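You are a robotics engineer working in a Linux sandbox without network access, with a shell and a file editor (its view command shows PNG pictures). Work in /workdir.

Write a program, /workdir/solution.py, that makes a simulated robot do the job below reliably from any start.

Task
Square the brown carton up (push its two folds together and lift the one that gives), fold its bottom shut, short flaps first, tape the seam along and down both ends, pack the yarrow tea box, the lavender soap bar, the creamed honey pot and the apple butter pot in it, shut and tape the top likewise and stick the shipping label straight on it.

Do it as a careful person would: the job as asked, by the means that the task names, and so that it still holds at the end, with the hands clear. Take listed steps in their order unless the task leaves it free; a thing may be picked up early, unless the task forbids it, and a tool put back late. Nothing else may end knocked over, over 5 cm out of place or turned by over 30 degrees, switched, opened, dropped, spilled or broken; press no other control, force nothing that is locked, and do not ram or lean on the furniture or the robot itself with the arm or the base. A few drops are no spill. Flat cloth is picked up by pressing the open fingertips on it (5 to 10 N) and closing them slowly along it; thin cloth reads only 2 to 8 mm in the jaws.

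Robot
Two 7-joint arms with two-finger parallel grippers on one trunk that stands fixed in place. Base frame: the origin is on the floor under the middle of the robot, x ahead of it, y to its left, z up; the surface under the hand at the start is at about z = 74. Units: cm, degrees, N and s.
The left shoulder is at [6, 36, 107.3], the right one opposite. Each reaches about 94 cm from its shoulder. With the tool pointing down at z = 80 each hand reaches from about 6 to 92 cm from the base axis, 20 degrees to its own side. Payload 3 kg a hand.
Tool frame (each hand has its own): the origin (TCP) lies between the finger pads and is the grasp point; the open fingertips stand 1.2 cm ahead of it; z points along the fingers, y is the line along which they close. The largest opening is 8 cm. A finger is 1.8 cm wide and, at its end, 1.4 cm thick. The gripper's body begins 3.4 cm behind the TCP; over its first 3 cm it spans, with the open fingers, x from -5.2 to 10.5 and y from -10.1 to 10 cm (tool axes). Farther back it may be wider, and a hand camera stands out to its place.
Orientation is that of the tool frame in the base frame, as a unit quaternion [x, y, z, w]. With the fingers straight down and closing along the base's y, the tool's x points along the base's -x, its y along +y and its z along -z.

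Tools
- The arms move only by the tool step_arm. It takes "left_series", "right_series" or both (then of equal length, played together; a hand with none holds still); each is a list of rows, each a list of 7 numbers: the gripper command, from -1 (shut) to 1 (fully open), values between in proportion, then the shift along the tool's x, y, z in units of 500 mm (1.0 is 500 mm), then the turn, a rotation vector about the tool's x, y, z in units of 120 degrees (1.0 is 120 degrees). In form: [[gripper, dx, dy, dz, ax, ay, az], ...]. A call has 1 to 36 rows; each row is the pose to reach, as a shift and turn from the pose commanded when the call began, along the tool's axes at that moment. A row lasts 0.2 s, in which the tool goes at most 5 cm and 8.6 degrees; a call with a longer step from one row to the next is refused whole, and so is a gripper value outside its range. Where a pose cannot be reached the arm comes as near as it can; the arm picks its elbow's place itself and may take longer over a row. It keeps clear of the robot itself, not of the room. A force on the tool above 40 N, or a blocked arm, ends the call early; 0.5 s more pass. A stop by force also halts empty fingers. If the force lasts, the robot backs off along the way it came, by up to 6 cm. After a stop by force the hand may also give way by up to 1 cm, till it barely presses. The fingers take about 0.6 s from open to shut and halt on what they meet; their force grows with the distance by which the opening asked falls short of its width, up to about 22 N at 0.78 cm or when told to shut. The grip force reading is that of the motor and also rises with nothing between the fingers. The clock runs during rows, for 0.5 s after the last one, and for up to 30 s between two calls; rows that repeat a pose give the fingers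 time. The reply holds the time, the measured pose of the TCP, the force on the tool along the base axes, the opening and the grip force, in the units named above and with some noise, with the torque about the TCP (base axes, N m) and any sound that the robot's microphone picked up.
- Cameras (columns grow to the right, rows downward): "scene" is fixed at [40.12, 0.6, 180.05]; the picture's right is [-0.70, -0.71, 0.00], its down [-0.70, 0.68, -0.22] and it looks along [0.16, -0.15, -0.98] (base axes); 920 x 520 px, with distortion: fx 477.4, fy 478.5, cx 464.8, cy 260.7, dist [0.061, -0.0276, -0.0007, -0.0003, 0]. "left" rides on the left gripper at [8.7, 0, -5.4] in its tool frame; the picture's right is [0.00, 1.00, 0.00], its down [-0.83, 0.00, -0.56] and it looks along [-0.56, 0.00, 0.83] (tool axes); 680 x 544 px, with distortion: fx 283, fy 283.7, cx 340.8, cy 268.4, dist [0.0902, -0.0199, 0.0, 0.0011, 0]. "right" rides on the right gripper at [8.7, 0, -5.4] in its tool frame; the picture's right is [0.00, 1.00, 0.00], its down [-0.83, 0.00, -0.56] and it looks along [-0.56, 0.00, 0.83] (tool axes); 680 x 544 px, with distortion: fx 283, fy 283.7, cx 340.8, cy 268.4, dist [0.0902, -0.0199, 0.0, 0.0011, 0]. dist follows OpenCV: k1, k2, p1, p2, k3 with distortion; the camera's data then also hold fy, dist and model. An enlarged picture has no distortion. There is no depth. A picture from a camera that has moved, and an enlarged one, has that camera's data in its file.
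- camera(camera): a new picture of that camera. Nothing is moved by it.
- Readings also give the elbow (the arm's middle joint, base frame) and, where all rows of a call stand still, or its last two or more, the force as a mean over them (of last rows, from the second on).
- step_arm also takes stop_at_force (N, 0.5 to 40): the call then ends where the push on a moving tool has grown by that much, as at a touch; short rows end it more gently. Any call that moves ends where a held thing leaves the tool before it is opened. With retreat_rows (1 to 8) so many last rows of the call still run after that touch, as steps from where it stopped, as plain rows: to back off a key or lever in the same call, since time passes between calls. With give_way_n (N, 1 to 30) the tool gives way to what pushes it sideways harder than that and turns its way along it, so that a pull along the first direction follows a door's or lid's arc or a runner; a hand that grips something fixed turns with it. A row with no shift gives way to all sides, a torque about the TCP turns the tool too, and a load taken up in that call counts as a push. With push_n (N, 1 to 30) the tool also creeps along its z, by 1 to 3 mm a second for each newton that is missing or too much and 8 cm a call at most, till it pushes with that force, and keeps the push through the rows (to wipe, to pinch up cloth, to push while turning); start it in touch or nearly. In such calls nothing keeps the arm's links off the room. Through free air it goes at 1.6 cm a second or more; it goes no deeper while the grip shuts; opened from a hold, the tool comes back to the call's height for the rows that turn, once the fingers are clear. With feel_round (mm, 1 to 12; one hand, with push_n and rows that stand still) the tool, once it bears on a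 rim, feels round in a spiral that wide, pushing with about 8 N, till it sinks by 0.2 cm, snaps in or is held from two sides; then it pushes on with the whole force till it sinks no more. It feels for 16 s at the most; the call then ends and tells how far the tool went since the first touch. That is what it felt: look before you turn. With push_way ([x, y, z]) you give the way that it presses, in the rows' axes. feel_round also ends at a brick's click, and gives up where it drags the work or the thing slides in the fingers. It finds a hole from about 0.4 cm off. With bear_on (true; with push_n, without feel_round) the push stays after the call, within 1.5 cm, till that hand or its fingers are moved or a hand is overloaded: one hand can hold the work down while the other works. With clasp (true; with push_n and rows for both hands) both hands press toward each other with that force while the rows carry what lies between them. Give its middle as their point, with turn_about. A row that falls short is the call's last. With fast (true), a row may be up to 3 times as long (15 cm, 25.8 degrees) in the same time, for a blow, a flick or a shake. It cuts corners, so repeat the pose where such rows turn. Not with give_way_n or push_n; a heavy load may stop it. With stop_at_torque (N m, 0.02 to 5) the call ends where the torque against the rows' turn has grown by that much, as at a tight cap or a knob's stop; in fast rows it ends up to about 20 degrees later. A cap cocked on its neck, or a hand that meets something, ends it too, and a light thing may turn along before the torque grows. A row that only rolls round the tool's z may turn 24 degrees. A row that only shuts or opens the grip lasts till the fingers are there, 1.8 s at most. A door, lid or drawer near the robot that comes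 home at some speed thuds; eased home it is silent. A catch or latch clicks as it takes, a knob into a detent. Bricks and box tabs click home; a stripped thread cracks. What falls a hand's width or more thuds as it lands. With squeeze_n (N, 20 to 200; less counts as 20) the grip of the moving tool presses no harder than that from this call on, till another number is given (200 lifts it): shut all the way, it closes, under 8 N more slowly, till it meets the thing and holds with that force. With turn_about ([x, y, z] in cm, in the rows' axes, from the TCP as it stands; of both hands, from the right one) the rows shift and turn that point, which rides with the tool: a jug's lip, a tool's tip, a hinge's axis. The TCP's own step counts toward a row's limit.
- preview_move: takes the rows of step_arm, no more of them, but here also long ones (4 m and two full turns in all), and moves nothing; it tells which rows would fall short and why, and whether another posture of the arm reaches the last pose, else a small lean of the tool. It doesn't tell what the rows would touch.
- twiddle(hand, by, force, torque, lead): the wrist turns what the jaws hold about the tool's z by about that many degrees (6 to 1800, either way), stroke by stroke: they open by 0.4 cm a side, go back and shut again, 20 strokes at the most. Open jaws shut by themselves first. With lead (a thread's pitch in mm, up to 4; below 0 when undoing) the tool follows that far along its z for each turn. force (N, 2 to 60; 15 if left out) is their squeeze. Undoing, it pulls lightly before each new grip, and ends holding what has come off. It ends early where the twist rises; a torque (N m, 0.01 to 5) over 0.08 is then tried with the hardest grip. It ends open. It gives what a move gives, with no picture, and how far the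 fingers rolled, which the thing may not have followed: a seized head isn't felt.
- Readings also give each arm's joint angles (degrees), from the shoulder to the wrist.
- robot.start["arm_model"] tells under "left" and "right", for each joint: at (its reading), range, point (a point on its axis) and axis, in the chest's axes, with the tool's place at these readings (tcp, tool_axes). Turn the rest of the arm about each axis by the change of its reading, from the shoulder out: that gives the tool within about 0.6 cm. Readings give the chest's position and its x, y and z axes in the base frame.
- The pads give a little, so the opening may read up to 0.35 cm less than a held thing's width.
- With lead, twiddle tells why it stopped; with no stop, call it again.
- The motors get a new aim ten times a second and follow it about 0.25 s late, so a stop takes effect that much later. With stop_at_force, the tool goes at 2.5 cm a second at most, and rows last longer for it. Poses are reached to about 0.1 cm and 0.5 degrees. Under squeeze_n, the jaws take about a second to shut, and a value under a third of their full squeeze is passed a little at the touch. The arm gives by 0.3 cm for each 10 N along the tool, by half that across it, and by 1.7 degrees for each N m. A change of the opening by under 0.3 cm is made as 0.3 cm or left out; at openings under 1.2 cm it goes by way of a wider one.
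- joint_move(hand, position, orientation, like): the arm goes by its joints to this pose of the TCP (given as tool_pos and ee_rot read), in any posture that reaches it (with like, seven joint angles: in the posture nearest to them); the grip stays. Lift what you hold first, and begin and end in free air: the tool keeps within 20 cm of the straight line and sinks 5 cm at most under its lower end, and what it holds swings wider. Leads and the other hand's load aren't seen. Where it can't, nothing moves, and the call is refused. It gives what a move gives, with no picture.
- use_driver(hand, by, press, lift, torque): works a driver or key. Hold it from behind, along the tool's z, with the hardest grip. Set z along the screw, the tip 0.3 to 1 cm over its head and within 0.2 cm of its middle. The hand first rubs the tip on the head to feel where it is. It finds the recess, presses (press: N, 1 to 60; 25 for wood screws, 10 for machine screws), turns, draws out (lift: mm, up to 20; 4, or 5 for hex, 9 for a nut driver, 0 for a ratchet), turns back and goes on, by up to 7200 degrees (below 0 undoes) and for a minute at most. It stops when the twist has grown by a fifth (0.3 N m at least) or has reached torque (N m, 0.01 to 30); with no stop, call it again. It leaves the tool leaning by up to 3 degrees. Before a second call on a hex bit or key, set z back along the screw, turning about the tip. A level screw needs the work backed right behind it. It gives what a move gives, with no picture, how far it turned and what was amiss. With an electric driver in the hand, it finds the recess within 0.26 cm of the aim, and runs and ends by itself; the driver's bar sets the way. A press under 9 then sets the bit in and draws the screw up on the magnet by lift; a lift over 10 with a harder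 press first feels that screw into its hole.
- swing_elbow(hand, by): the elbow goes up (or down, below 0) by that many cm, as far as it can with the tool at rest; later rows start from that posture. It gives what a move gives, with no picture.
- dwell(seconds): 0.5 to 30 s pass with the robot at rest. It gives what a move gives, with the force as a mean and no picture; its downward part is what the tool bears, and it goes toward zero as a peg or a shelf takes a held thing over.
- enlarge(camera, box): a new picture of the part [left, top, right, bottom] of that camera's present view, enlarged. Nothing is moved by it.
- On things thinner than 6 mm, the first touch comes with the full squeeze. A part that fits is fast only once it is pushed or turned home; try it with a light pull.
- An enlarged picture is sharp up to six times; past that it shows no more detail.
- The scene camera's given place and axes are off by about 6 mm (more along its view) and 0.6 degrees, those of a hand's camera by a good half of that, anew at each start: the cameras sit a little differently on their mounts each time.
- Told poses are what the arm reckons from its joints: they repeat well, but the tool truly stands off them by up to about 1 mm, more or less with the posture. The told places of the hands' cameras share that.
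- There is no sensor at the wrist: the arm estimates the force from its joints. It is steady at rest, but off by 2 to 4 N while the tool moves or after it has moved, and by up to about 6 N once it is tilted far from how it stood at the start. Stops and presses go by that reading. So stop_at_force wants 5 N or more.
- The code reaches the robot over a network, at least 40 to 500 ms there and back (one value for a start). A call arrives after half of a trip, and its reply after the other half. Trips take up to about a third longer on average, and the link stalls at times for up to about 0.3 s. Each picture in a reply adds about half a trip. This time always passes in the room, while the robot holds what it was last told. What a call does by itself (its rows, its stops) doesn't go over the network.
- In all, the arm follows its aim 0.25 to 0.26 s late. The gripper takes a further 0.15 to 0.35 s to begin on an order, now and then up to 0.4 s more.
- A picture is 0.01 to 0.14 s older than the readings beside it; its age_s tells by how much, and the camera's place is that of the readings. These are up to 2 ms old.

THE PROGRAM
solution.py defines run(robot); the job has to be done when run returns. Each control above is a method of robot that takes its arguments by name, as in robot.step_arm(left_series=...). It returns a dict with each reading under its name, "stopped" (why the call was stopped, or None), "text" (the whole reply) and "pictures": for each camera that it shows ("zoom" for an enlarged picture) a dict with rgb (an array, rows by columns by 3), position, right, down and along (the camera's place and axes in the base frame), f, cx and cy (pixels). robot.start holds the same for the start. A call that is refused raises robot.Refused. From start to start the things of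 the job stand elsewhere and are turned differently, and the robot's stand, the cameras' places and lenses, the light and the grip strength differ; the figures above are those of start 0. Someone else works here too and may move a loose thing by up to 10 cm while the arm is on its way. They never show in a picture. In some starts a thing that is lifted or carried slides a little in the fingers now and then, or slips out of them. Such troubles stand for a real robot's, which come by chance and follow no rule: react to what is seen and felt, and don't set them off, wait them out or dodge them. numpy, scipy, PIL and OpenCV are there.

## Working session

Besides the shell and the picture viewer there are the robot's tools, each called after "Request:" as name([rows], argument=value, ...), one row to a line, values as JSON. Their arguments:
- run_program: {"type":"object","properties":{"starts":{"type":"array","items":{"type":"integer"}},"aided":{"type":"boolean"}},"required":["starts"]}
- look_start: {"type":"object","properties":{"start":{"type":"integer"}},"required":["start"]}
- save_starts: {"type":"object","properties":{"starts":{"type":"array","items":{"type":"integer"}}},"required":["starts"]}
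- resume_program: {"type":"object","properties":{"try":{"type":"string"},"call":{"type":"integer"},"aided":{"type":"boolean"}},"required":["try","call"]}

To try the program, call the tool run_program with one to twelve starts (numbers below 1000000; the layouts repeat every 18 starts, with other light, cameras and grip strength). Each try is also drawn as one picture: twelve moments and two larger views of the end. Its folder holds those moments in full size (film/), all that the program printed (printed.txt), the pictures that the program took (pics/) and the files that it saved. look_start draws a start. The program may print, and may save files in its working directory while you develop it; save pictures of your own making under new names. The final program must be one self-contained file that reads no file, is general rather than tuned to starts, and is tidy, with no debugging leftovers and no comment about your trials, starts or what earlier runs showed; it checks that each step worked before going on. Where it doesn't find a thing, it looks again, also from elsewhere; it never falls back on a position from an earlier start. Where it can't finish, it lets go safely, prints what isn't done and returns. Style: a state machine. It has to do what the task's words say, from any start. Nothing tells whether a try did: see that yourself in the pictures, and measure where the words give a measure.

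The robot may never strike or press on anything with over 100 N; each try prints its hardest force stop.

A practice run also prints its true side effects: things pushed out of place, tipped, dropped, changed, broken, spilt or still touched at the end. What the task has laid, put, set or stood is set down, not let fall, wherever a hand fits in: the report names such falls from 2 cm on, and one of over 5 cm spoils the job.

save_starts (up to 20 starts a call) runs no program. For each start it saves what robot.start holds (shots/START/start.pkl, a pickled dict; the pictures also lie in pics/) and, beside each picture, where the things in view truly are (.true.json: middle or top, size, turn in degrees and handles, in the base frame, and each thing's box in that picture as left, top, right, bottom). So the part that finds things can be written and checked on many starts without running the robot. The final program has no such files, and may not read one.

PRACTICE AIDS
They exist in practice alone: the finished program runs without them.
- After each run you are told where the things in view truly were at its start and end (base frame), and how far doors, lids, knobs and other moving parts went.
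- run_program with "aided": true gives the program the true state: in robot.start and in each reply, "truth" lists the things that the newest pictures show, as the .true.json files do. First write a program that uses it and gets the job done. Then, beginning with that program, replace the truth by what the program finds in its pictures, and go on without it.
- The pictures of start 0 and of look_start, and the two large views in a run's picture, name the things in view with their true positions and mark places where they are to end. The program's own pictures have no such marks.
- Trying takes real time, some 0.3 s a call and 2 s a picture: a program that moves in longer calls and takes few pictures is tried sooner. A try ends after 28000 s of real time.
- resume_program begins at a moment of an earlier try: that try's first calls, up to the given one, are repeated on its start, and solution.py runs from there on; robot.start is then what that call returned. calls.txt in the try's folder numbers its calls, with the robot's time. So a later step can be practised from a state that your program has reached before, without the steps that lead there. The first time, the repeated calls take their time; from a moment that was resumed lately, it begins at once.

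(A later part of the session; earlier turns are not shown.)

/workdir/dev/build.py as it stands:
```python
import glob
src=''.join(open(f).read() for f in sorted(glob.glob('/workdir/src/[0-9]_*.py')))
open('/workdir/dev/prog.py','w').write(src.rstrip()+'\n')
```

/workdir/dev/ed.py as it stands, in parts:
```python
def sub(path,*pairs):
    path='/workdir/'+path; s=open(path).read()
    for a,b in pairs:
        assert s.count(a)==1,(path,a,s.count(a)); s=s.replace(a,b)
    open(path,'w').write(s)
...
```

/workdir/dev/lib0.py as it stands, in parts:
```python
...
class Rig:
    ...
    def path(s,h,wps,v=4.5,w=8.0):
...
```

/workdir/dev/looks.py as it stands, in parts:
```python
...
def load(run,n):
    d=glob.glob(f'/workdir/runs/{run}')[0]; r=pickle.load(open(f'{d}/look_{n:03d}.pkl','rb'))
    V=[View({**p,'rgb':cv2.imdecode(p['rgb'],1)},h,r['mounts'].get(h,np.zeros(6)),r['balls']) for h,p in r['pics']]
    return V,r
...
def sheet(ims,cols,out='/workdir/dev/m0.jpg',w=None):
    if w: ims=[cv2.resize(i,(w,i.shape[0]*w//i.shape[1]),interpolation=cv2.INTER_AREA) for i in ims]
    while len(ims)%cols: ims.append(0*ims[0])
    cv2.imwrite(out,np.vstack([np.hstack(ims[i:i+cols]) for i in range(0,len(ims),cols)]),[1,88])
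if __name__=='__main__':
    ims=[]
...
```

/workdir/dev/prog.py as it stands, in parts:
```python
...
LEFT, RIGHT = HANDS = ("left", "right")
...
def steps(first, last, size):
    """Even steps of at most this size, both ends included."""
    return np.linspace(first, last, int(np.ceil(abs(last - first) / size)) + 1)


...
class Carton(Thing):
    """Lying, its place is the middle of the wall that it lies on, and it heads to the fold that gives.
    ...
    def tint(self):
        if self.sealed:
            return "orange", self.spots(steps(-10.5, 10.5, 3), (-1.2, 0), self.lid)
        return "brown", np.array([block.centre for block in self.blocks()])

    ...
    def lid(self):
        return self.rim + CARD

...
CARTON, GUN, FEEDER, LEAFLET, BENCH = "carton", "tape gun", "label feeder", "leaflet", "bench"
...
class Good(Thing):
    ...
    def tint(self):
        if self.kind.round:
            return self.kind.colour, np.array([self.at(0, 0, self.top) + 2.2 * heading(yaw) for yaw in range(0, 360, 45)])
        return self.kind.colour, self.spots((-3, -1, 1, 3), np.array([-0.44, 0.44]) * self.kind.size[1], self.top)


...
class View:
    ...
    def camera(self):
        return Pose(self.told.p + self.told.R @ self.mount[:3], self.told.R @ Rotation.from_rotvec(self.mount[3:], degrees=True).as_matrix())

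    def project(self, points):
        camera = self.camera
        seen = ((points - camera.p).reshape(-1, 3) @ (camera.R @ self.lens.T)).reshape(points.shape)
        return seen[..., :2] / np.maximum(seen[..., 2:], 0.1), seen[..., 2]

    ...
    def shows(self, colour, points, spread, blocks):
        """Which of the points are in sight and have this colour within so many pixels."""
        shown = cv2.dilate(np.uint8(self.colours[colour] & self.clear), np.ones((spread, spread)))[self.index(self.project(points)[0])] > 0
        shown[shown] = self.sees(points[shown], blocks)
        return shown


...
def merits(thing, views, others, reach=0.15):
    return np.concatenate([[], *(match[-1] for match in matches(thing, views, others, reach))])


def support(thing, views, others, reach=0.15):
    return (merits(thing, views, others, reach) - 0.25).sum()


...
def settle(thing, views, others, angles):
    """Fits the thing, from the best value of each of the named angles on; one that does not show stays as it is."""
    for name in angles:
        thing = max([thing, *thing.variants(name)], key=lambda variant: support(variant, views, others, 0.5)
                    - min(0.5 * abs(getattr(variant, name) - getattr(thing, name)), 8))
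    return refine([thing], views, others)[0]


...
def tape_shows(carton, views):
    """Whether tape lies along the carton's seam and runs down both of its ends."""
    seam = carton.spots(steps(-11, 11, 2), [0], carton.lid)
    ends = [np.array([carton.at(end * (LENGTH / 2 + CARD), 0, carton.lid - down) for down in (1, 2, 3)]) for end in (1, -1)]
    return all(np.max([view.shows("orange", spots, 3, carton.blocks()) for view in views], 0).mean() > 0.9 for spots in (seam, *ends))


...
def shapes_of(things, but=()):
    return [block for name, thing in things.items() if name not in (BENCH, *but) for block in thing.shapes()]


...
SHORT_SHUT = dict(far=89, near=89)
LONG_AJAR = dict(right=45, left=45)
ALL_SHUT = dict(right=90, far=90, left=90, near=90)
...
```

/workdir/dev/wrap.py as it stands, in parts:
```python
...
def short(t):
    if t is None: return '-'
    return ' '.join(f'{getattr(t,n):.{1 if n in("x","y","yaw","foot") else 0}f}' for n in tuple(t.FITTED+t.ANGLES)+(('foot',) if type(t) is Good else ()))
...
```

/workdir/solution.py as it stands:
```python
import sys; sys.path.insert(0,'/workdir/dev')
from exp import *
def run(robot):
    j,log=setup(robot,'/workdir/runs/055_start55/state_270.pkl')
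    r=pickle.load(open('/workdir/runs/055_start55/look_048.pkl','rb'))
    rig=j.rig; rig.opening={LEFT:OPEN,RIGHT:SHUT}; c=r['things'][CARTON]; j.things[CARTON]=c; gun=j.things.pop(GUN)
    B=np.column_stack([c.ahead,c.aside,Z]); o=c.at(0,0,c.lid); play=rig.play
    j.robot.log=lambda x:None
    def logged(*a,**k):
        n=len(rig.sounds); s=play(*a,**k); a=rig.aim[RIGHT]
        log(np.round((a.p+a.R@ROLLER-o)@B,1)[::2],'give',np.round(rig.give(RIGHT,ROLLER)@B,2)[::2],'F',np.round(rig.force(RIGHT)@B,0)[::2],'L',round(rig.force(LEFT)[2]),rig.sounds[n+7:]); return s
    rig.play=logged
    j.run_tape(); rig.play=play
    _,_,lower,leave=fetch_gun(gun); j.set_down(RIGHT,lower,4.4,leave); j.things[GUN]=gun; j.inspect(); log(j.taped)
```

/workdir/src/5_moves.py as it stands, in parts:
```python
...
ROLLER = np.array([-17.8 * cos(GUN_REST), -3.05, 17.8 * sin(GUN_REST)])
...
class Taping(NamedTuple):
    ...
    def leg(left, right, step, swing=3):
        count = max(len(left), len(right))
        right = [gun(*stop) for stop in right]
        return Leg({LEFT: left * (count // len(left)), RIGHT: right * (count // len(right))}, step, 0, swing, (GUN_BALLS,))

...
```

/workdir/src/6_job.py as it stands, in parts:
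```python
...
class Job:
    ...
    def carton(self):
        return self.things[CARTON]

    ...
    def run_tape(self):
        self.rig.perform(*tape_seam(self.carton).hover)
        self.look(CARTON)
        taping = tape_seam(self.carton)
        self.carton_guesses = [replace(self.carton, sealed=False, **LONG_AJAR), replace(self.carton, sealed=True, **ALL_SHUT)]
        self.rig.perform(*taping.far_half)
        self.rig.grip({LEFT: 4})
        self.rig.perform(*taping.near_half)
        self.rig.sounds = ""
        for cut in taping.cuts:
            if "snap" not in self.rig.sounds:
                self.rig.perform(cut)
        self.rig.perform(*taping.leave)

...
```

Request:
resume_program(try="055_start55", call=286, aided=true)

```text
start 55: the program crashed; ended at 759 s after 1 calls; force stops 0; side effects: order gun is still touched; picture: runs/059_start55/film.png
truly, at the start (base frame, cm): brown carton middle [51.5, -18.8, 74.2], turned -82.0 degrees; yarrow tea box middle [70.3, -6.6, 75.8], turned 137.0 degrees; brown carton inside top [47.1, -19.4, 82.8], turned -82.0 degrees; lavender soap bar middle [57.5, 16.4, 75.3], turned -48.0 degrees; creamed honey pot middle [46.9, 6.4, 76.0], turned -151.0 degrees; apple butter pot middle [44.4, 19.4, 76.0], turned -18.0 degrees; shipping label middle [74.9, 18.7, 81.5], turned -59.0 degrees; brown carton back top flap middle [63.3, -34.2, 75.2], turned to 0.0 degrees (shut 90.0, open 0.0); brown carton back wall middle [54.0, -35.6, 75.2], turned to 178.0 degrees (shut 90.0, open 0.0); brown carton front top flap middle [60.8, -17.4, 74.2], turned to 0.0 degrees (shut 90.0, open 0.0); brown carton left top flap middle [59.9, -14.0, 74.9], turned to 0.0 degrees (shut 90.0, open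 0.0); brown carton left wall middle [51.0, -15.3, 74.9], turned to 2.0 degrees (shut 90.0, open 0.0); brown carton back bottom flap middle [44.7, -37.0, 75.2], turned to 0.0 degrees (shut 90.0, open 0.0); brown carton front bottom flap middle [42.2, -20.2, 74.2], turned to 0.0 degrees (shut 90.0, open 0.0); brown carton left bottom flap middle [42.1, -16.6, 74.9], turned to 0.0 degrees (shut 90.0, open 0.0); carton leaflet middle [91.0, -26.4, 87.3], turned -93.0 degrees
truly, at the end (base frame, cm): brown carton middle [53.9, -12.9, 79.2], turned 21.0 degrees; yarrow tea box middle [55.8, -18.2, 76.1], turned 111.0 degrees; brown carton inside top [57.0, -21.0, 74.8], turned 21.0 degrees; lavender soap bar middle [55.9, -17.8, 79.2], turned 111.0 degrees; creamed honey pot middle [58.8, -26.0, 76.4], turned 144.0 degrees; apple butter pot middle [58.9, -26.1, 80.5], turned 153.0 degrees; shipping label middle [74.9, 18.7, 81.5], turned -59.0 degrees; red tape gun middle [71.9, -15.5, 110.0], turned 18.0 degrees; brown carton front top flap middle [54.9, -15.4, 87.7], turned to 39.1 degrees (shut 90.0, open 0.0); brown carton left top flap middle [49.7, -23.8, 83.8], turned to 90.9 degrees (shut 90.0, open 0.0); brown carton back top flap middle [59.1, -26.4, 87.5], turned to 42.4 degrees (shut 90.0, open 0.0); brown carton left wall middle [45.7, -25.3, 79.2], turned to 89.8 degrees (shut 90.0, open 0.0); brown carton right top flap middle [64.4, -18.2, 84.1], turned to 88.0 degrees (shut 90.0, open 0.0); brown carton back wall middle [60.1, -29.1, 79.2], turned to 90.2 degrees (shut 90.0, open 0.0); brown carton left bottom flap middle [49.7, -23.8, 74.5], turned to 89.7 degrees (shut 90.0, open 0.0); brown carton back bottom flap middle [58.6, -25.1, 74.2], turned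 to 90.0 degrees (shut 90.0, open 0.0)
truly, parts that move: brown carton back top flap turns from 90 (shut) to 0 (open) degrees: 0 at the start, 0 to 42.4 on the way, 42.4 at the end; brown carton back wall turns from 90 (shut) to 0 (open) degrees: 178 at the start, 90.2 to 178 on the way, 90.2 at the end; brown carton front top flap turns from 90 (shut) to 0 (open) degrees: 0 at the start, 0 to 39.1 on the way, 39.1 at the end; brown carton left top flap turns from 90 (shut) to 0 (open) degrees: 0 at the start, 0 to 90.9 on the way, 90.9 at the end; brown carton left wall turns from 90 (shut) to 0 (open) degrees: 2 at the start, 2 to 89.8 on the way, 89.8 at the end; brown carton back bottom flap turns from 90 (shut) to 0 (open) degrees: 0 at the start, 0 to 90 on the way, 90 at the end; brown carton front bottom flap turns from 90 (shut) to 0 (open) degrees: 0 at the start, 0 to 0 on the way, 0 at the end; brown carton left bottom flap turns from 90 (shut) to 0 (open) degrees: 0 at the start, 0 to 89.7 on the way, 89.7 at the end
Traceback (most recent call last):
  File "solution.py", line 13, in run
    j.run_tape(); rig.play=play
    ~~~~~~~~~~^^
  File "/workdir/dev/prog.py", line 1804, in run_tape
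    self.rig.perform(*tape_seam(self.carton).hover)
    ~~~~~~~~~~~~~~~~^^^^^^^^^^^^^^^^^^^^^^^^^^^^^^^
  File "/workdir/dev/prog.py", line 967, in perform
    stopped, rows = self.play(rows, **options), {}
                    ~~~~~~~~~^^^^^^^^^^^^^^^^^
  File "solution.py", line 11, in logged
    log(np.round((a.p+a.R@ROLLER-o)@B,1)[::2],'give',np.round(rig.give(RIGHT,ROLLER)@B,2)[::2],'F',np.round(rig.force(RIGHT)@B,0)[::2],'L',round(rig.force(LEFT)[2]),rig.sounds[n+7:]); return s
                                                              ^^^^^^^^
AttributeError: 'Rig' object has no attribute 'give'
```

```bash
cd /workdir; cat runs/059*/log.txt; cat > dev/ends.py <<'EOF'
# crops of both ends from the inspect looks: ends.py RUN:n RUN:n ...
import sys; sys.path.insert(0,'/workdir/dev')
from looks import *
def crop(v,p,label,h=120,size=384):
    px=np.clip(v.project(np.array([p]))[0][0].astype(int),0,[679,543])
    im=(cv2.cvtColor(v.lab,cv2.COLOR_Lab2BGR)*255).clip(0,255).astype(np.uint8)
    im=cv2.copyMakeBorder(im,h,h,h,h,0)[px[1]:px[1]+2*h,px[0]:px[0]+2*h]; im=cv2.resize(im,(size,size)); cv2.putText(im,label,(5,20),0,.6,(0,255,255),2); return im
if __name__=='__main__':
    ims=[]
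    for a in sys.argv[1:]:
        run,n=a.split(':')
        for k,end in((-1,1),(0,-1)):
            V,r=load(run,int(n)+k); c=r['things'][CARTON]
            v=min(V,key=lambda v:np.linalg.norm(v.camera.p-c.at(25*end,0,c.lid+20)))
            ims.append(crop(v,c.at(6*end,0,c.lid),f'{run[-2:]} {n} {"far" if end>0 else "near"}',130,300))
    sheet(ims,min(4,len(ims)))
EOF
python3 dev/ends.py 059_start55:3
```

```text
Traceback (most recent call last):
  File "/workdir/dev/ends.py", line 13, in <module>
    V,r=load(run,int(n)+k); c=r['things'][CARTON]
        ~~~~^^^^^^^^^^^^^^
  File "/workdir/dev/looks.py", line 5, in load
    d=glob.glob(f'/workdir/runs/{run}')[0]; r=pickle.load(open(f'{d}/look_{n:03d}.pkl','rb'))
                                                          ~~~~^^^^^^^^^^^^^^^^^^^^^^^^^^^^^^
FileNotFoundError: [Errno 2] No such file or directory: '/workdir/runs/059_start55/look_002.pkl'
```

View /workdir/dev/m0.jpg

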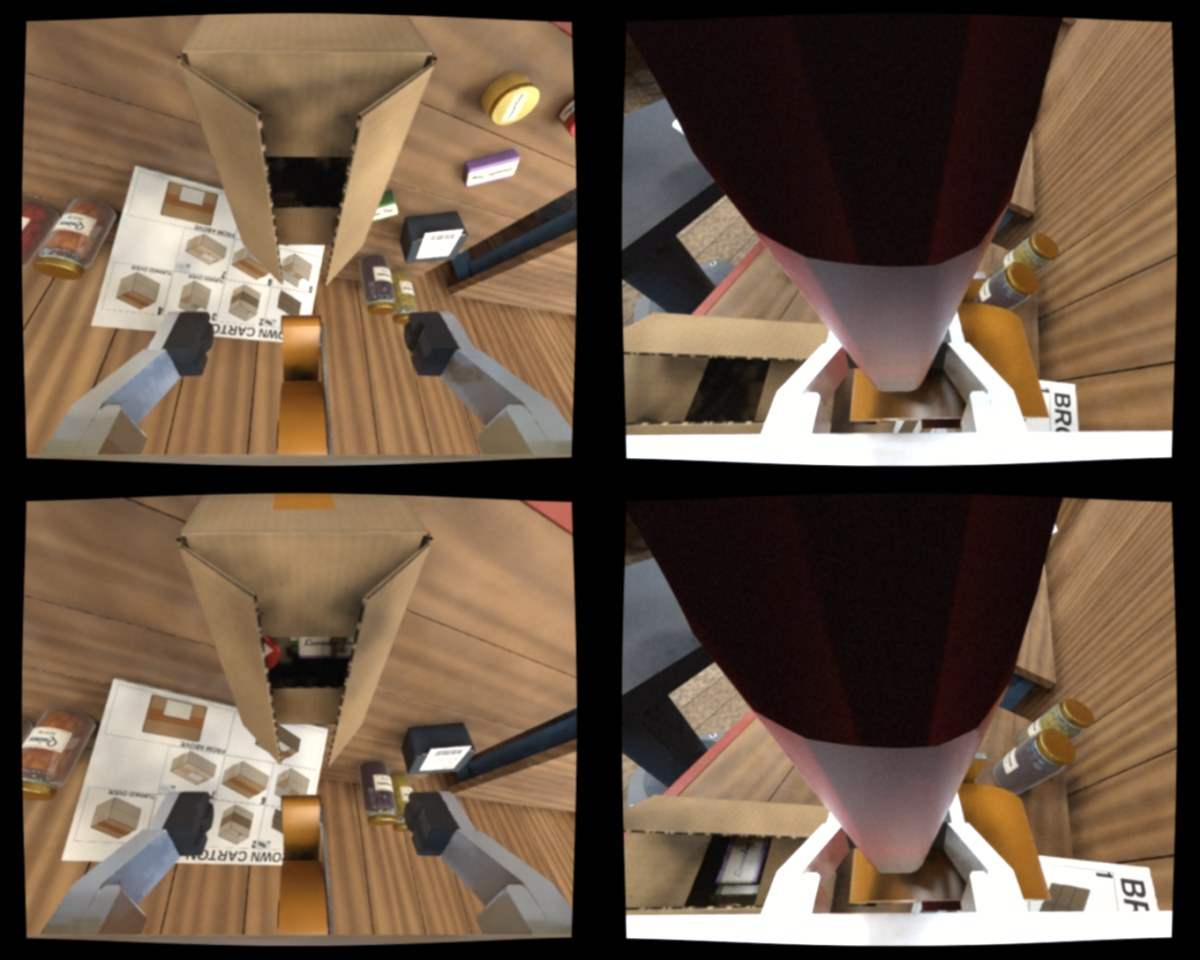

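```bash
cd /workdir/dev; export PYTHONPATH=/workdir/dev; python3 /tmp/e.py; cat ed.py; cd ..; cat > /tmp/v.py <<'EOF'
import sys,glob; sys.path.insert(0,'/workdir/dev')
from looks import *
import prog
def variants(self,name):
    first,last,step=(-78,108,6) if name in('far','near') else (-78,60,6) if name!='corner' else (75,105,5)
    return [replace(self,**{name:a}) for a in steps(first,last,step)]
Carton.variants=variants
for run,ns in [('055_start47',(19,20)),('055_start47',(17,)),('055_start49',(26,27)),('055_start49',(30,31)),('055_start49',(57,58)),('055_start55',(49,50)),('055_start55',(22,23)),('055_start55',(46,47)),('055_start61',(19,20))]:
    V=sum((load(run,n)[0] for n in ns),[]); r=load(run,ns[-1])[1]; c=r['things'][CARTON]; O=shapes_of(r['things'],[CARTON]); out=[]
    for g in (replace(c,sealed=False,**LONG_AJAR,**SHORT_SHUT),replace(c,sealed=True,**ALL_SHUT)):
        f=settle(g,V,O,g.ANGLES); col,sp=f.tint(); m=merits(f,V,O)
        out.append(f"{short(f)} mean {m.mean():.2f} sup {support(f,V,O):.0f} tint {np.max([v.shows(col,sp,3,O) for v in V],0).mean():.2f}")
    print(run[-2:],ns,' || '.join(out),tape_shows(f,V),flush=True)
EOF
python3 /tmp/v.py
```

```text
def sub(path,*pairs):
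    path='/workdir/'+path; s=open(path).read()
    for a,b in pairs:
        assert s.count(a)==1,(path,a,s.count(a)); s=s.replace(a,b)
    open(path,'w').write(s)
def between(path,a,b,new):
    path='/workdir/'+path; s=open(path).read(); assert s.count(a)==1,(a,s.count(a))
    i=s.index(a); j=s.index(b,i+len(a)) if b else len(s); open(path,'w').write(s[:i]+new+s[j:])Traceback (most recent call last):
  File "/tmp/v.py", line 2, in <module>
    from looks import *
  File "/workdir/dev/looks.py", line 3, in <module>
    from wrap import *
  File "/workdir/dev/wrap.py", line 2, in <module>
    import prog
  File "/workdir/dev/prog.py", line 13, in <module>
    import cv2
ModuleNotFoundError: No module named 'cv2'
```

Request:
resume_program(try="055_start55", call=286, aided=true)

```text
start 55: the program ran to its end; ended at 854 s after 41 calls; force stops 0; side effects: none; picture: runs/060_start55/film.png
truly, at the start (base frame, cm): brown carton middle [51.5, -18.8, 74.2], turned -82.0 degrees; yarrow tea box middle [70.3, -6.6, 75.8], turned 137.0 degrees; brown carton inside top [47.1, -19.4, 82.8], turned -82.0 degrees; lavender soap bar middle [57.5, 16.4, 75.3], turned -48.0 degrees; creamed honey pot middle [46.9, 6.4, 76.0], turned -151.0 degrees; apple butter pot middle [44.4, 19.4, 76.0], turned -18.0 degrees; shipping label middle [74.9, 18.7, 81.5], turned -59.0 degrees; brown carton back top flap middle [63.3, -34.2, 75.2], turned to 0.0 degrees (shut 90.0, open 0.0); brown carton back wall middle [54.0, -35.6, 75.2], turned to 178.0 degrees (shut 90.0, open 0.0); brown carton front top flap middle [60.8, -17.4, 74.2], turned to 0.0 degrees (shut 90.0, open 0.0); brown carton left top flap middle [59.9, -14.0, 74.9], turned to 0.0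 degrees (shut 90.0, open 0.0); brown carton left wall middle [51.0, -15.3, 74.9], turned to 2.0 degrees (shut 90.0, open 0.0); brown carton back bottom flap middle [44.7, -37.0, 75.2], turned to 0.0 degrees (shut 90.0, open 0.0); brown carton front bottom flap middle [42.2, -20.2, 74.2], turned to 0.0 degrees (shut 90.0, open 0.0); brown carton left bottom flap middle [42.1, -16.6, 74.9], turned to 0.0 degrees (shut 90.0, open 0.0); carton leaflet middle [91.0, -26.4, 87.3], turned -93.0 degrees
truly, at the end (base frame, cm): brown carton middle [54.1, -12.8, 79.2], turned 21.0 degrees; shipping label middle [74.9, 18.7, 81.5], turned -59.0 degrees; brown carton left top flap middle [49.9, -23.8, 83.8], turned to 90.8 degrees (shut 90.0, open 0.0); brown carton left wall middle [45.9, -25.3, 79.2], turned to 89.8 degrees (shut 90.0, open 0.0); brown carton front top flap middle [55.7, -16.9, 84.3], turned to 90.3 degrees (shut 90.0, open 0.0); brown carton back top flap middle [58.8, -25.0, 84.3], turned to 90.2 degrees (shut 90.0, open 0.0); brown carton back wall middle [60.3, -29.1, 79.2], turned to 90.2 degrees (shut 90.0, open 0.0); brown carton right top flap middle [64.6, -18.2, 83.9], turned to 90.3 degrees (shut 90.0, open 0.0); brown carton right wall middle [68.6, -16.6, 79.2], turned to 89.8 degrees (shut 90.0, open 0.0); red tape gun middle [60.6, -59.8, 76.9], turned 11.0 degrees
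truly, parts that move: brown carton back top flap turns from 90 (shut) to 0 (open) degrees: 0 at the start, 0 to 90.3 on the way, 90.2 at the end; brown carton back wall turns from 90 (shut) to 0 (open) degrees: 178 at the start, 90.2 to 178 on the way, 90.2 at the end; brown carton front top flap turns from 90 (shut) to 0 (open) degrees: 0 at the start, 0 to 90.3 on the way, 90.3 at the end; brown carton left top flap turns from 90 (shut) to 0 (open) degrees: 0 at the start, 0 to 90.9 on the way, 90.8 at the end; brown carton left wall turns from 90 (shut) to 0 (open) degrees: 2 at the start, 2 to 89.8 on the way, 89.8 at the end; brown carton back bottom flap turns from 90 (shut) to 0 (open) degrees: 0 at the start, 0 to 90 on the way, 90 at the end; brown carton front bottom flap turns from 90 (shut) to 0 (open) degrees: 0 at the start, 0 to 0 on the way, 0 at the end; brown carton left bottom flap turns from 90 (shut) to 0 (open) degrees: 0 at the start, 0 to 89.8 on the way, 89.7 at the end
```

```bash
cd /workdir; cat runs/060*/log.txt; python3 dev/ends.py 060_start55:3
```

```text
[15. 10.] give [-0.04 -0.05] F [ 1. -7.] L 0 
  look 1 carton seen 57.0 -21.0 20.8 90 42 88 39 90 | true 57.0 -21.0 20.7 90 42 88 39 91 | 5s
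[12.8 -5.2] give [0.74 0.12] F [ 4. -7.] L 18 rip
[11.5  1.2] give [0.09 0.03] F [ 0. -8.] L 19 rip
[11.5  1.1] give [0.02 0.04] F [-1. -8.] L 18 
[11.5  1. ] give [ 0.04 -0.  ] F [-1. -6.] L 18 
[11.5  0.9] give [0.05 0.1 ] F [-1. -5.] L 18 
[11.5  0.8] give [0.05 0.19] F [-0.  1.] L 18 rip
[3.5 0.8] give [0.27 0.18] F [-0.  4.] L 0 rip, rip
[3.5 0.8] give [0.27 0.18] F [-0.  3.] L 0 
[-13.1  -1.2] give [-0.19 -0.13] F [-1. -7.] L 10 rip, rip, ripheard: rip, rip, rip
[-12.9  -1.2] give [-0.3  -0.25] F [-4. -6.] L 10 rip
[-12.8  -1.2] give [-0.28 -0.18] F [-6. -5.] L 10 
[-12.6  -1.2] give [-0.28 -0.22] F [-6. -5.] L 10 
[-12.5  -1.2] give [-0.27 -0.14] F [-5. -6.] L 10 
[-12.3  -1.2] give [-0.32 -0.19] F [-5. -7.] L 11 
[-12.2  -1.2] give [-0.42 -0.25] F [-7. -6.] L 10 
[-12.2  -5.6] give [-0.39 -0.19] F [-6. -4.] L 10 rip, snap, rip
[-12.2  -5.6] give [-0.56 -0.03] F [-12.   1.] L 10 snap
[-15.1   6.6] give [ 0.01 -0.01] F [-0. -6.] L -1 
  find 3 carton upright sealed True seen 57.3 -21.0 20.7 91 | true 57.2 -21.0 21.0 90
['bottom up', 'upright']
```

```bash
cd /workdir; python3 /tmp/v.py; cd dev; python3 - <<'EOF'
from ed import *
sub('src/5_moves.py',("(-14.0, -0.6, 50), (-13.1, -0.8, 50)]","(-14.0, -0.6, 50), (-13.4, -0.8, 50)]"),("(-5, 1.15, 25), (-13.1, -5.2)","(-5, 1.15, 25), (-13.25, -5.0)"),
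 ("[leg(steadying, [(*end, 50)], 0.5)],","[leg(steadying, [(-13.25, -1, 50), (*end, 50)], 0.5)],"))
sub('src/6_job.py',("""        shift += rig.creep(RIGHT, 0.15 * carton.ahead, lambda: rig.give(RIGHT, ROLLER) @ carton.ahead < -0.33)
""","""        rig.sounds = ""
        shift += rig.creep(RIGHT, 0.15 * carton.ahead, lambda: "rip" in rig.sounds or rig.give(RIGHT, ROLLER) @ carton.ahead < -0.27)
"""),('"""On the walls the wrist\'s give tells how hard the roller bears, on the lid the force does."""','"""That the roller bears is told by the wrist\'s give or the sound of the tape on a wall, and by the force on the lid."""'))
EOF
cd ..; python3 dev/build.py; sed -i 's/rig.sounds\[n+7:\]/rig.sounds[n:].replace("heard:","")/' solution.py
```

```text
47 (19, 20) 54.5 -22.1 19.8 88 51 88 52 87 mean 0.43 sup 399 tint 1.00 || 54.4 -22.1 20.3 90 mean 0.62 sup 426 tint 1.00 False
47 (17,) 54.3 -21.9 19.6 88 42 89 41 94 mean 0.53 sup 136 tint 0.83 || 54.4 -21.9 20.1 86 mean 0.27 sup 6 tint 0.00 False
49 (26, 27) 60.0 -21.4 20.5 88 55 92 48 -67 mean 0.42 sup 301 tint 0.92 || 60.1 -21.4 20.6 87 mean 0.62 sup 319 tint 1.00 False
49 (30, 31) 60.2 -21.6 21.2 88 51 87 53 84 mean 0.44 sup 399 tint 1.00 || 60.2 -21.6 21.4 88 mean 0.61 sup 438 tint 1.00 True
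49 (57, 58) 61.1 -20.8 21.1 91 52 83 52 87 mean 0.44 sup 361 tint 1.00 || 61.1 -20.8 21.2 93 mean 0.64 sup 441 tint 1.00 True
55 (49, 50) 57.0 -20.9 20.8 89 68 124 63 105 mean 0.45 sup 327 tint 1.00 || 57.0 -21.0 20.9 90 mean 0.62 sup 370 tint 0.88 False
55 (22, 23) 57.4 -20.8 19.8 90 52 87 54 90 mean 0.47 sup 457 tint 1.00 || 57.4 -20.8 19.8 90 mean 0.65 sup 454 tint 1.00 True
55 (46, 47) 57.1 -21.0 20.8 90 42 87 38 93 mean 0.61 sup 420 tint 1.00 || 57.1 -21.0 20.9 91 mean 0.30 sup 37 tint 0.00 False
61 (19, 20) 53.6 -22.2 20.1 89 42 84 44 87 mean 0.61 sup 605 tint 1.00 || 53.6 -22.1 20.2 90 mean 0.30 sup 55 tint 0.00 False
```

Request:
resume_program(try="055_start55", call=286)

```text
start 55: the program crashed; ended at 821 s after 22 calls; force stops 0; side effects: none; picture: runs/061_start55/film.png
truly, at the start (base frame, cm): brown carton middle [51.5, -18.8, 74.2], turned -82.0 degrees; yarrow tea box middle [70.3, -6.6, 75.8], turned 137.0 degrees; brown carton inside top [47.1, -19.4, 82.8], turned -82.0 degrees; lavender soap bar middle [57.5, 16.4, 75.3], turned -48.0 degrees; creamed honey pot middle [46.9, 6.4, 76.0], turned -151.0 degrees; apple butter pot middle [44.4, 19.4, 76.0], turned -18.0 degrees; shipping label middle [74.9, 18.7, 81.5], turned -59.0 degrees; brown carton back top flap middle [63.3, -34.2, 75.2], turned to 0.0 degrees (shut 90.0, open 0.0); brown carton back wall middle [54.0, -35.6, 75.2], turned to 178.0 degrees (shut 90.0, open 0.0); brown carton front top flap middle [60.8, -17.4, 74.2], turned to 0.0 degrees (shut 90.0, open 0.0); brown carton left top flap middle [59.9, -14.0, 74.9], turned to 0.0 degrees (shut 90.0, open 0.0); brown carton left wall middle [51.0, -15.3, 74.9], turned to 2.0 degrees (shut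 90.0, open 0.0); brown carton back bottom flap middle [44.7, -37.0, 75.2], turned to 0.0 degrees (shut 90.0, open 0.0); brown carton front bottom flap middle [42.2, -20.2, 74.2], turned to 0.0 degrees (shut 90.0, open 0.0); brown carton left bottom flap middle [42.1, -16.6, 74.9], turned to 0.0 degrees (shut 90.0, open 0.0); carton leaflet middle [91.0, -26.4, 87.3], turned -93.0 degrees
truly, at the end (base frame, cm): brown carton middle [54.0, -12.9, 79.2], turned 21.0 degrees; yarrow tea box middle [55.8, -18.2, 76.1], turned 111.0 degrees; lavender soap bar middle [55.9, -17.8, 79.2], turned 110.0 degrees; apple butter pot middle [58.9, -26.1, 80.5], turned 153.0 degrees; shipping label middle [74.9, 18.7, 81.5], turned -59.0 degrees; brown carton front top flap middle [55.5, -16.9, 84.3], turned to 90.3 degrees (shut 90.0, open 0.0); brown carton right top flap middle [64.5, -18.2, 83.9], turned to 90.3 degrees (shut 90.0, open 0.0); brown carton back top flap middle [58.7, -25.1, 84.3], turned to 90.2 degrees (shut 90.0, open 0.0); brown carton left top flap middle [49.7, -23.8, 83.8], turned to 90.8 degrees (shut 90.0, open 0.0); brown carton right wall middle [68.5, -16.7, 79.2], turned to 89.8 degrees (shut 90.0, open 0.0); brown carton right bottom flap middle [64.5, -18.2, 74.5], turned to 89.7 degrees (shut 90.0, open 0.0); brown carton left wall middle [45.7, -25.3, 79.2], turned to 89.8 degrees (shut 90.0, open 0.0); brown carton back wall middle [60.2, -29.1, 79.2], turned to 90.2 degrees (shut 90.0, open 0.0); red tape gun middle [50.6, -61.6, 76.7], turned -3.0 degrees; label feeder middle [77.1, 20.0, 77.7], turned -59.0 degrees; carton leaflet middle [91.0, -26.4, 87.3], turned -93.0 degrees
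truly, parts that move: brown carton back top flap turns from 90 (shut) to 0 (open) degrees: 0 at the start, 0 to 90.3 on the way, 90.2 at the end; brown carton back wall turns from 90 (shut) to 0 (open) degrees: 178 at the start, 90.2 to 178 on the way, 90.2 at the end; brown carton front top flap turns from 90 (shut) to 0 (open) degrees: 0 at the start, 0 to 90.3 on the way, 90.3 at the end; brown carton left top flap turns from 90 (shut) to 0 (open) degrees: 0 at the start, 0 to 90.9 on the way, 90.8 at the end; brown carton left wall turns from 90 (shut) to 0 (open) degrees: 2 at the start, 2 to 89.8 on the way, 89.8 at the end; brown carton back bottom flap turns from 90 (shut) to 0 (open) degrees: 0 at the start, 0 to 90 on the way, 90 at the end; brown carton front bottom flap turns from 90 (shut) to 0 (open) degrees: 0 at the start, 0 to 0 on the way, 0 at the end; brown carton left bottom flap turns from 90 (shut) to 0 (open) degrees: 0 at the start, 0 to 89.8 on the way, 89.7 at the end
Traceback (most recent call last):
  File "solution.py", line 14, in run
    _,_,lower,leave=fetch_gun(gun); j.set_down(RIGHT,lower,4.4,leave); j.things[GUN]=gun; j.inspect(); log(j.taped)
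                                    ~~~~~~~~~~^^^^^^^^^^^^^^^^^^^^^^^
  File "/workdir/dev/prog.py", line 1685, in set_down
    self.rig.perform(*lower[:-1])
    ~~~~~~~~~~~~~~~~^^^^^^^^^^^^^
  File "/workdir/dev/prog.py", line 972, in perform
    stopped, rows = self.play(rows, **options), {}
                    ~~~~~~~~~^^^^^^^^^^^^^^^^^
  File "/workdir/dev/prog.py", line 953, in play
    self.call(self.robot.step_arm, **series, **options)
    ~~~~~~~~~^^^^^^^^^^^^^^^^^^^^^^^^^^^^^^^^^^^^^^^^^^
  File "/workdir/dev/prog.py", line 944, in call
    raise Lost("a thing has slipped out of the fingers")
prog.Lost: a thing has slipped out of the fingers
```

```bash
cd /workdir; tail -14 runs/061*/log.txt; python3 dev/ends.py 060_start55:3 061_start55:3
```

```text
[11.5  1.2] give [0.05 0.02] F [-0. -8.] L 18  rip
[11.5  1.1] give [-0.05 -0.03] F [-1. -7.] L 18 
[11.5  1. ] give [-0.04  0.02] F [-1. -8.] L 18 
[11.5  0.9] give [-0.03  0.09] F [-1. -3.] L 18  rip
[11.5  0.8] give [-0.01  0.18] F [-1.  1.] L 18 
[3.5 0.8] give [0.12 0.17] F [-1.  2.] L 0  rip, rip
[3.5 0.8] give [0.1  0.17] F [-2.  3.] L 0 
[-13.4  -1.2] give [-0.08 -0.12] F [ 1. -6.] L 11  rip, rip, rip rip, rip, rip
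[-13.2  -1.2] give [-0.07 -0.02] F [-0. -5.] L 11 
[-13.1  -1.2] give [-0.17 -0.16] F [-3. -6.] L 11 
[-12.9  -1.2] give [-0.29 -0.18] F [-3. -6.] L 10  rip
[-12.8  -5.4] give [-0.32 -0.24] F [-4. -5.] L 10  rip, snap, rip
[-12.8  -5.4] give [-0.34 -0.15] F [-6. -6.] L 10  snap
[-15.5   6.6] give [ 0.   -0.05] F [-0. -8.] L -1 Traceback (most recent call last):
  File "/workdir/dev/ends.py", line 13, in <module>
    V,r=load(run,int(n)+k); c=r['things'][CARTON]
        ~~~~^^^^^^^^^^^^^^
  File "/workdir/dev/looks.py", line 5, in load
    d=glob.glob(f'/workdir/runs/{run}')[0]; r=pickle.load(open(f'{d}/look_{n:03d}.pkl','rb'))
                                                          ~~~~^^^^^^^^^^^^^^^^^^^^^^^^^^^^^^
FileNotFoundError: [Errno 2] No such file or directory: '/workdir/runs/061_start55/look_002.pkl'
```

View /workdir/dev/m0.jpg

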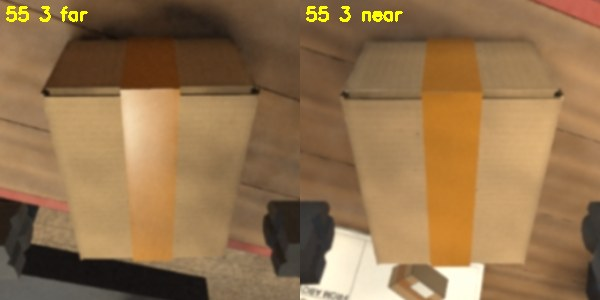

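```bash
cd /workdir; ls; ls src dev; wc -l src/*
```

```text
dev
pics
runs
shots
solution.py
src
start0
dev:
__pycache__
bik.py
build.py
data.py
dry.py
ed.py
ends.py
exp.py
fastik.py
kin.py
layouts.py
lib0.py
looks.py
m0.jpg
m1.jpg
m2.jpg
mont.py
off.py
par.sh
plot.py
prog.py
rect.py
stub.py
t.jpg
t.png
t1.py
t2.jpg
t2.py
t3.py
t4.py
t5.py
tsurvey.py
vis.py
worlds
wrap.py

src:
1_base.py
2_things.py
3_vision.py
4_arms.py
5_moves.py
6_job.py
  158 src/1_base.py
  239 src/2_things.py
  259 src/3_vision.py
  411 src/4_arms.py
  363 src/5_moves.py
  501 src/6_job.py
 1931 total
```

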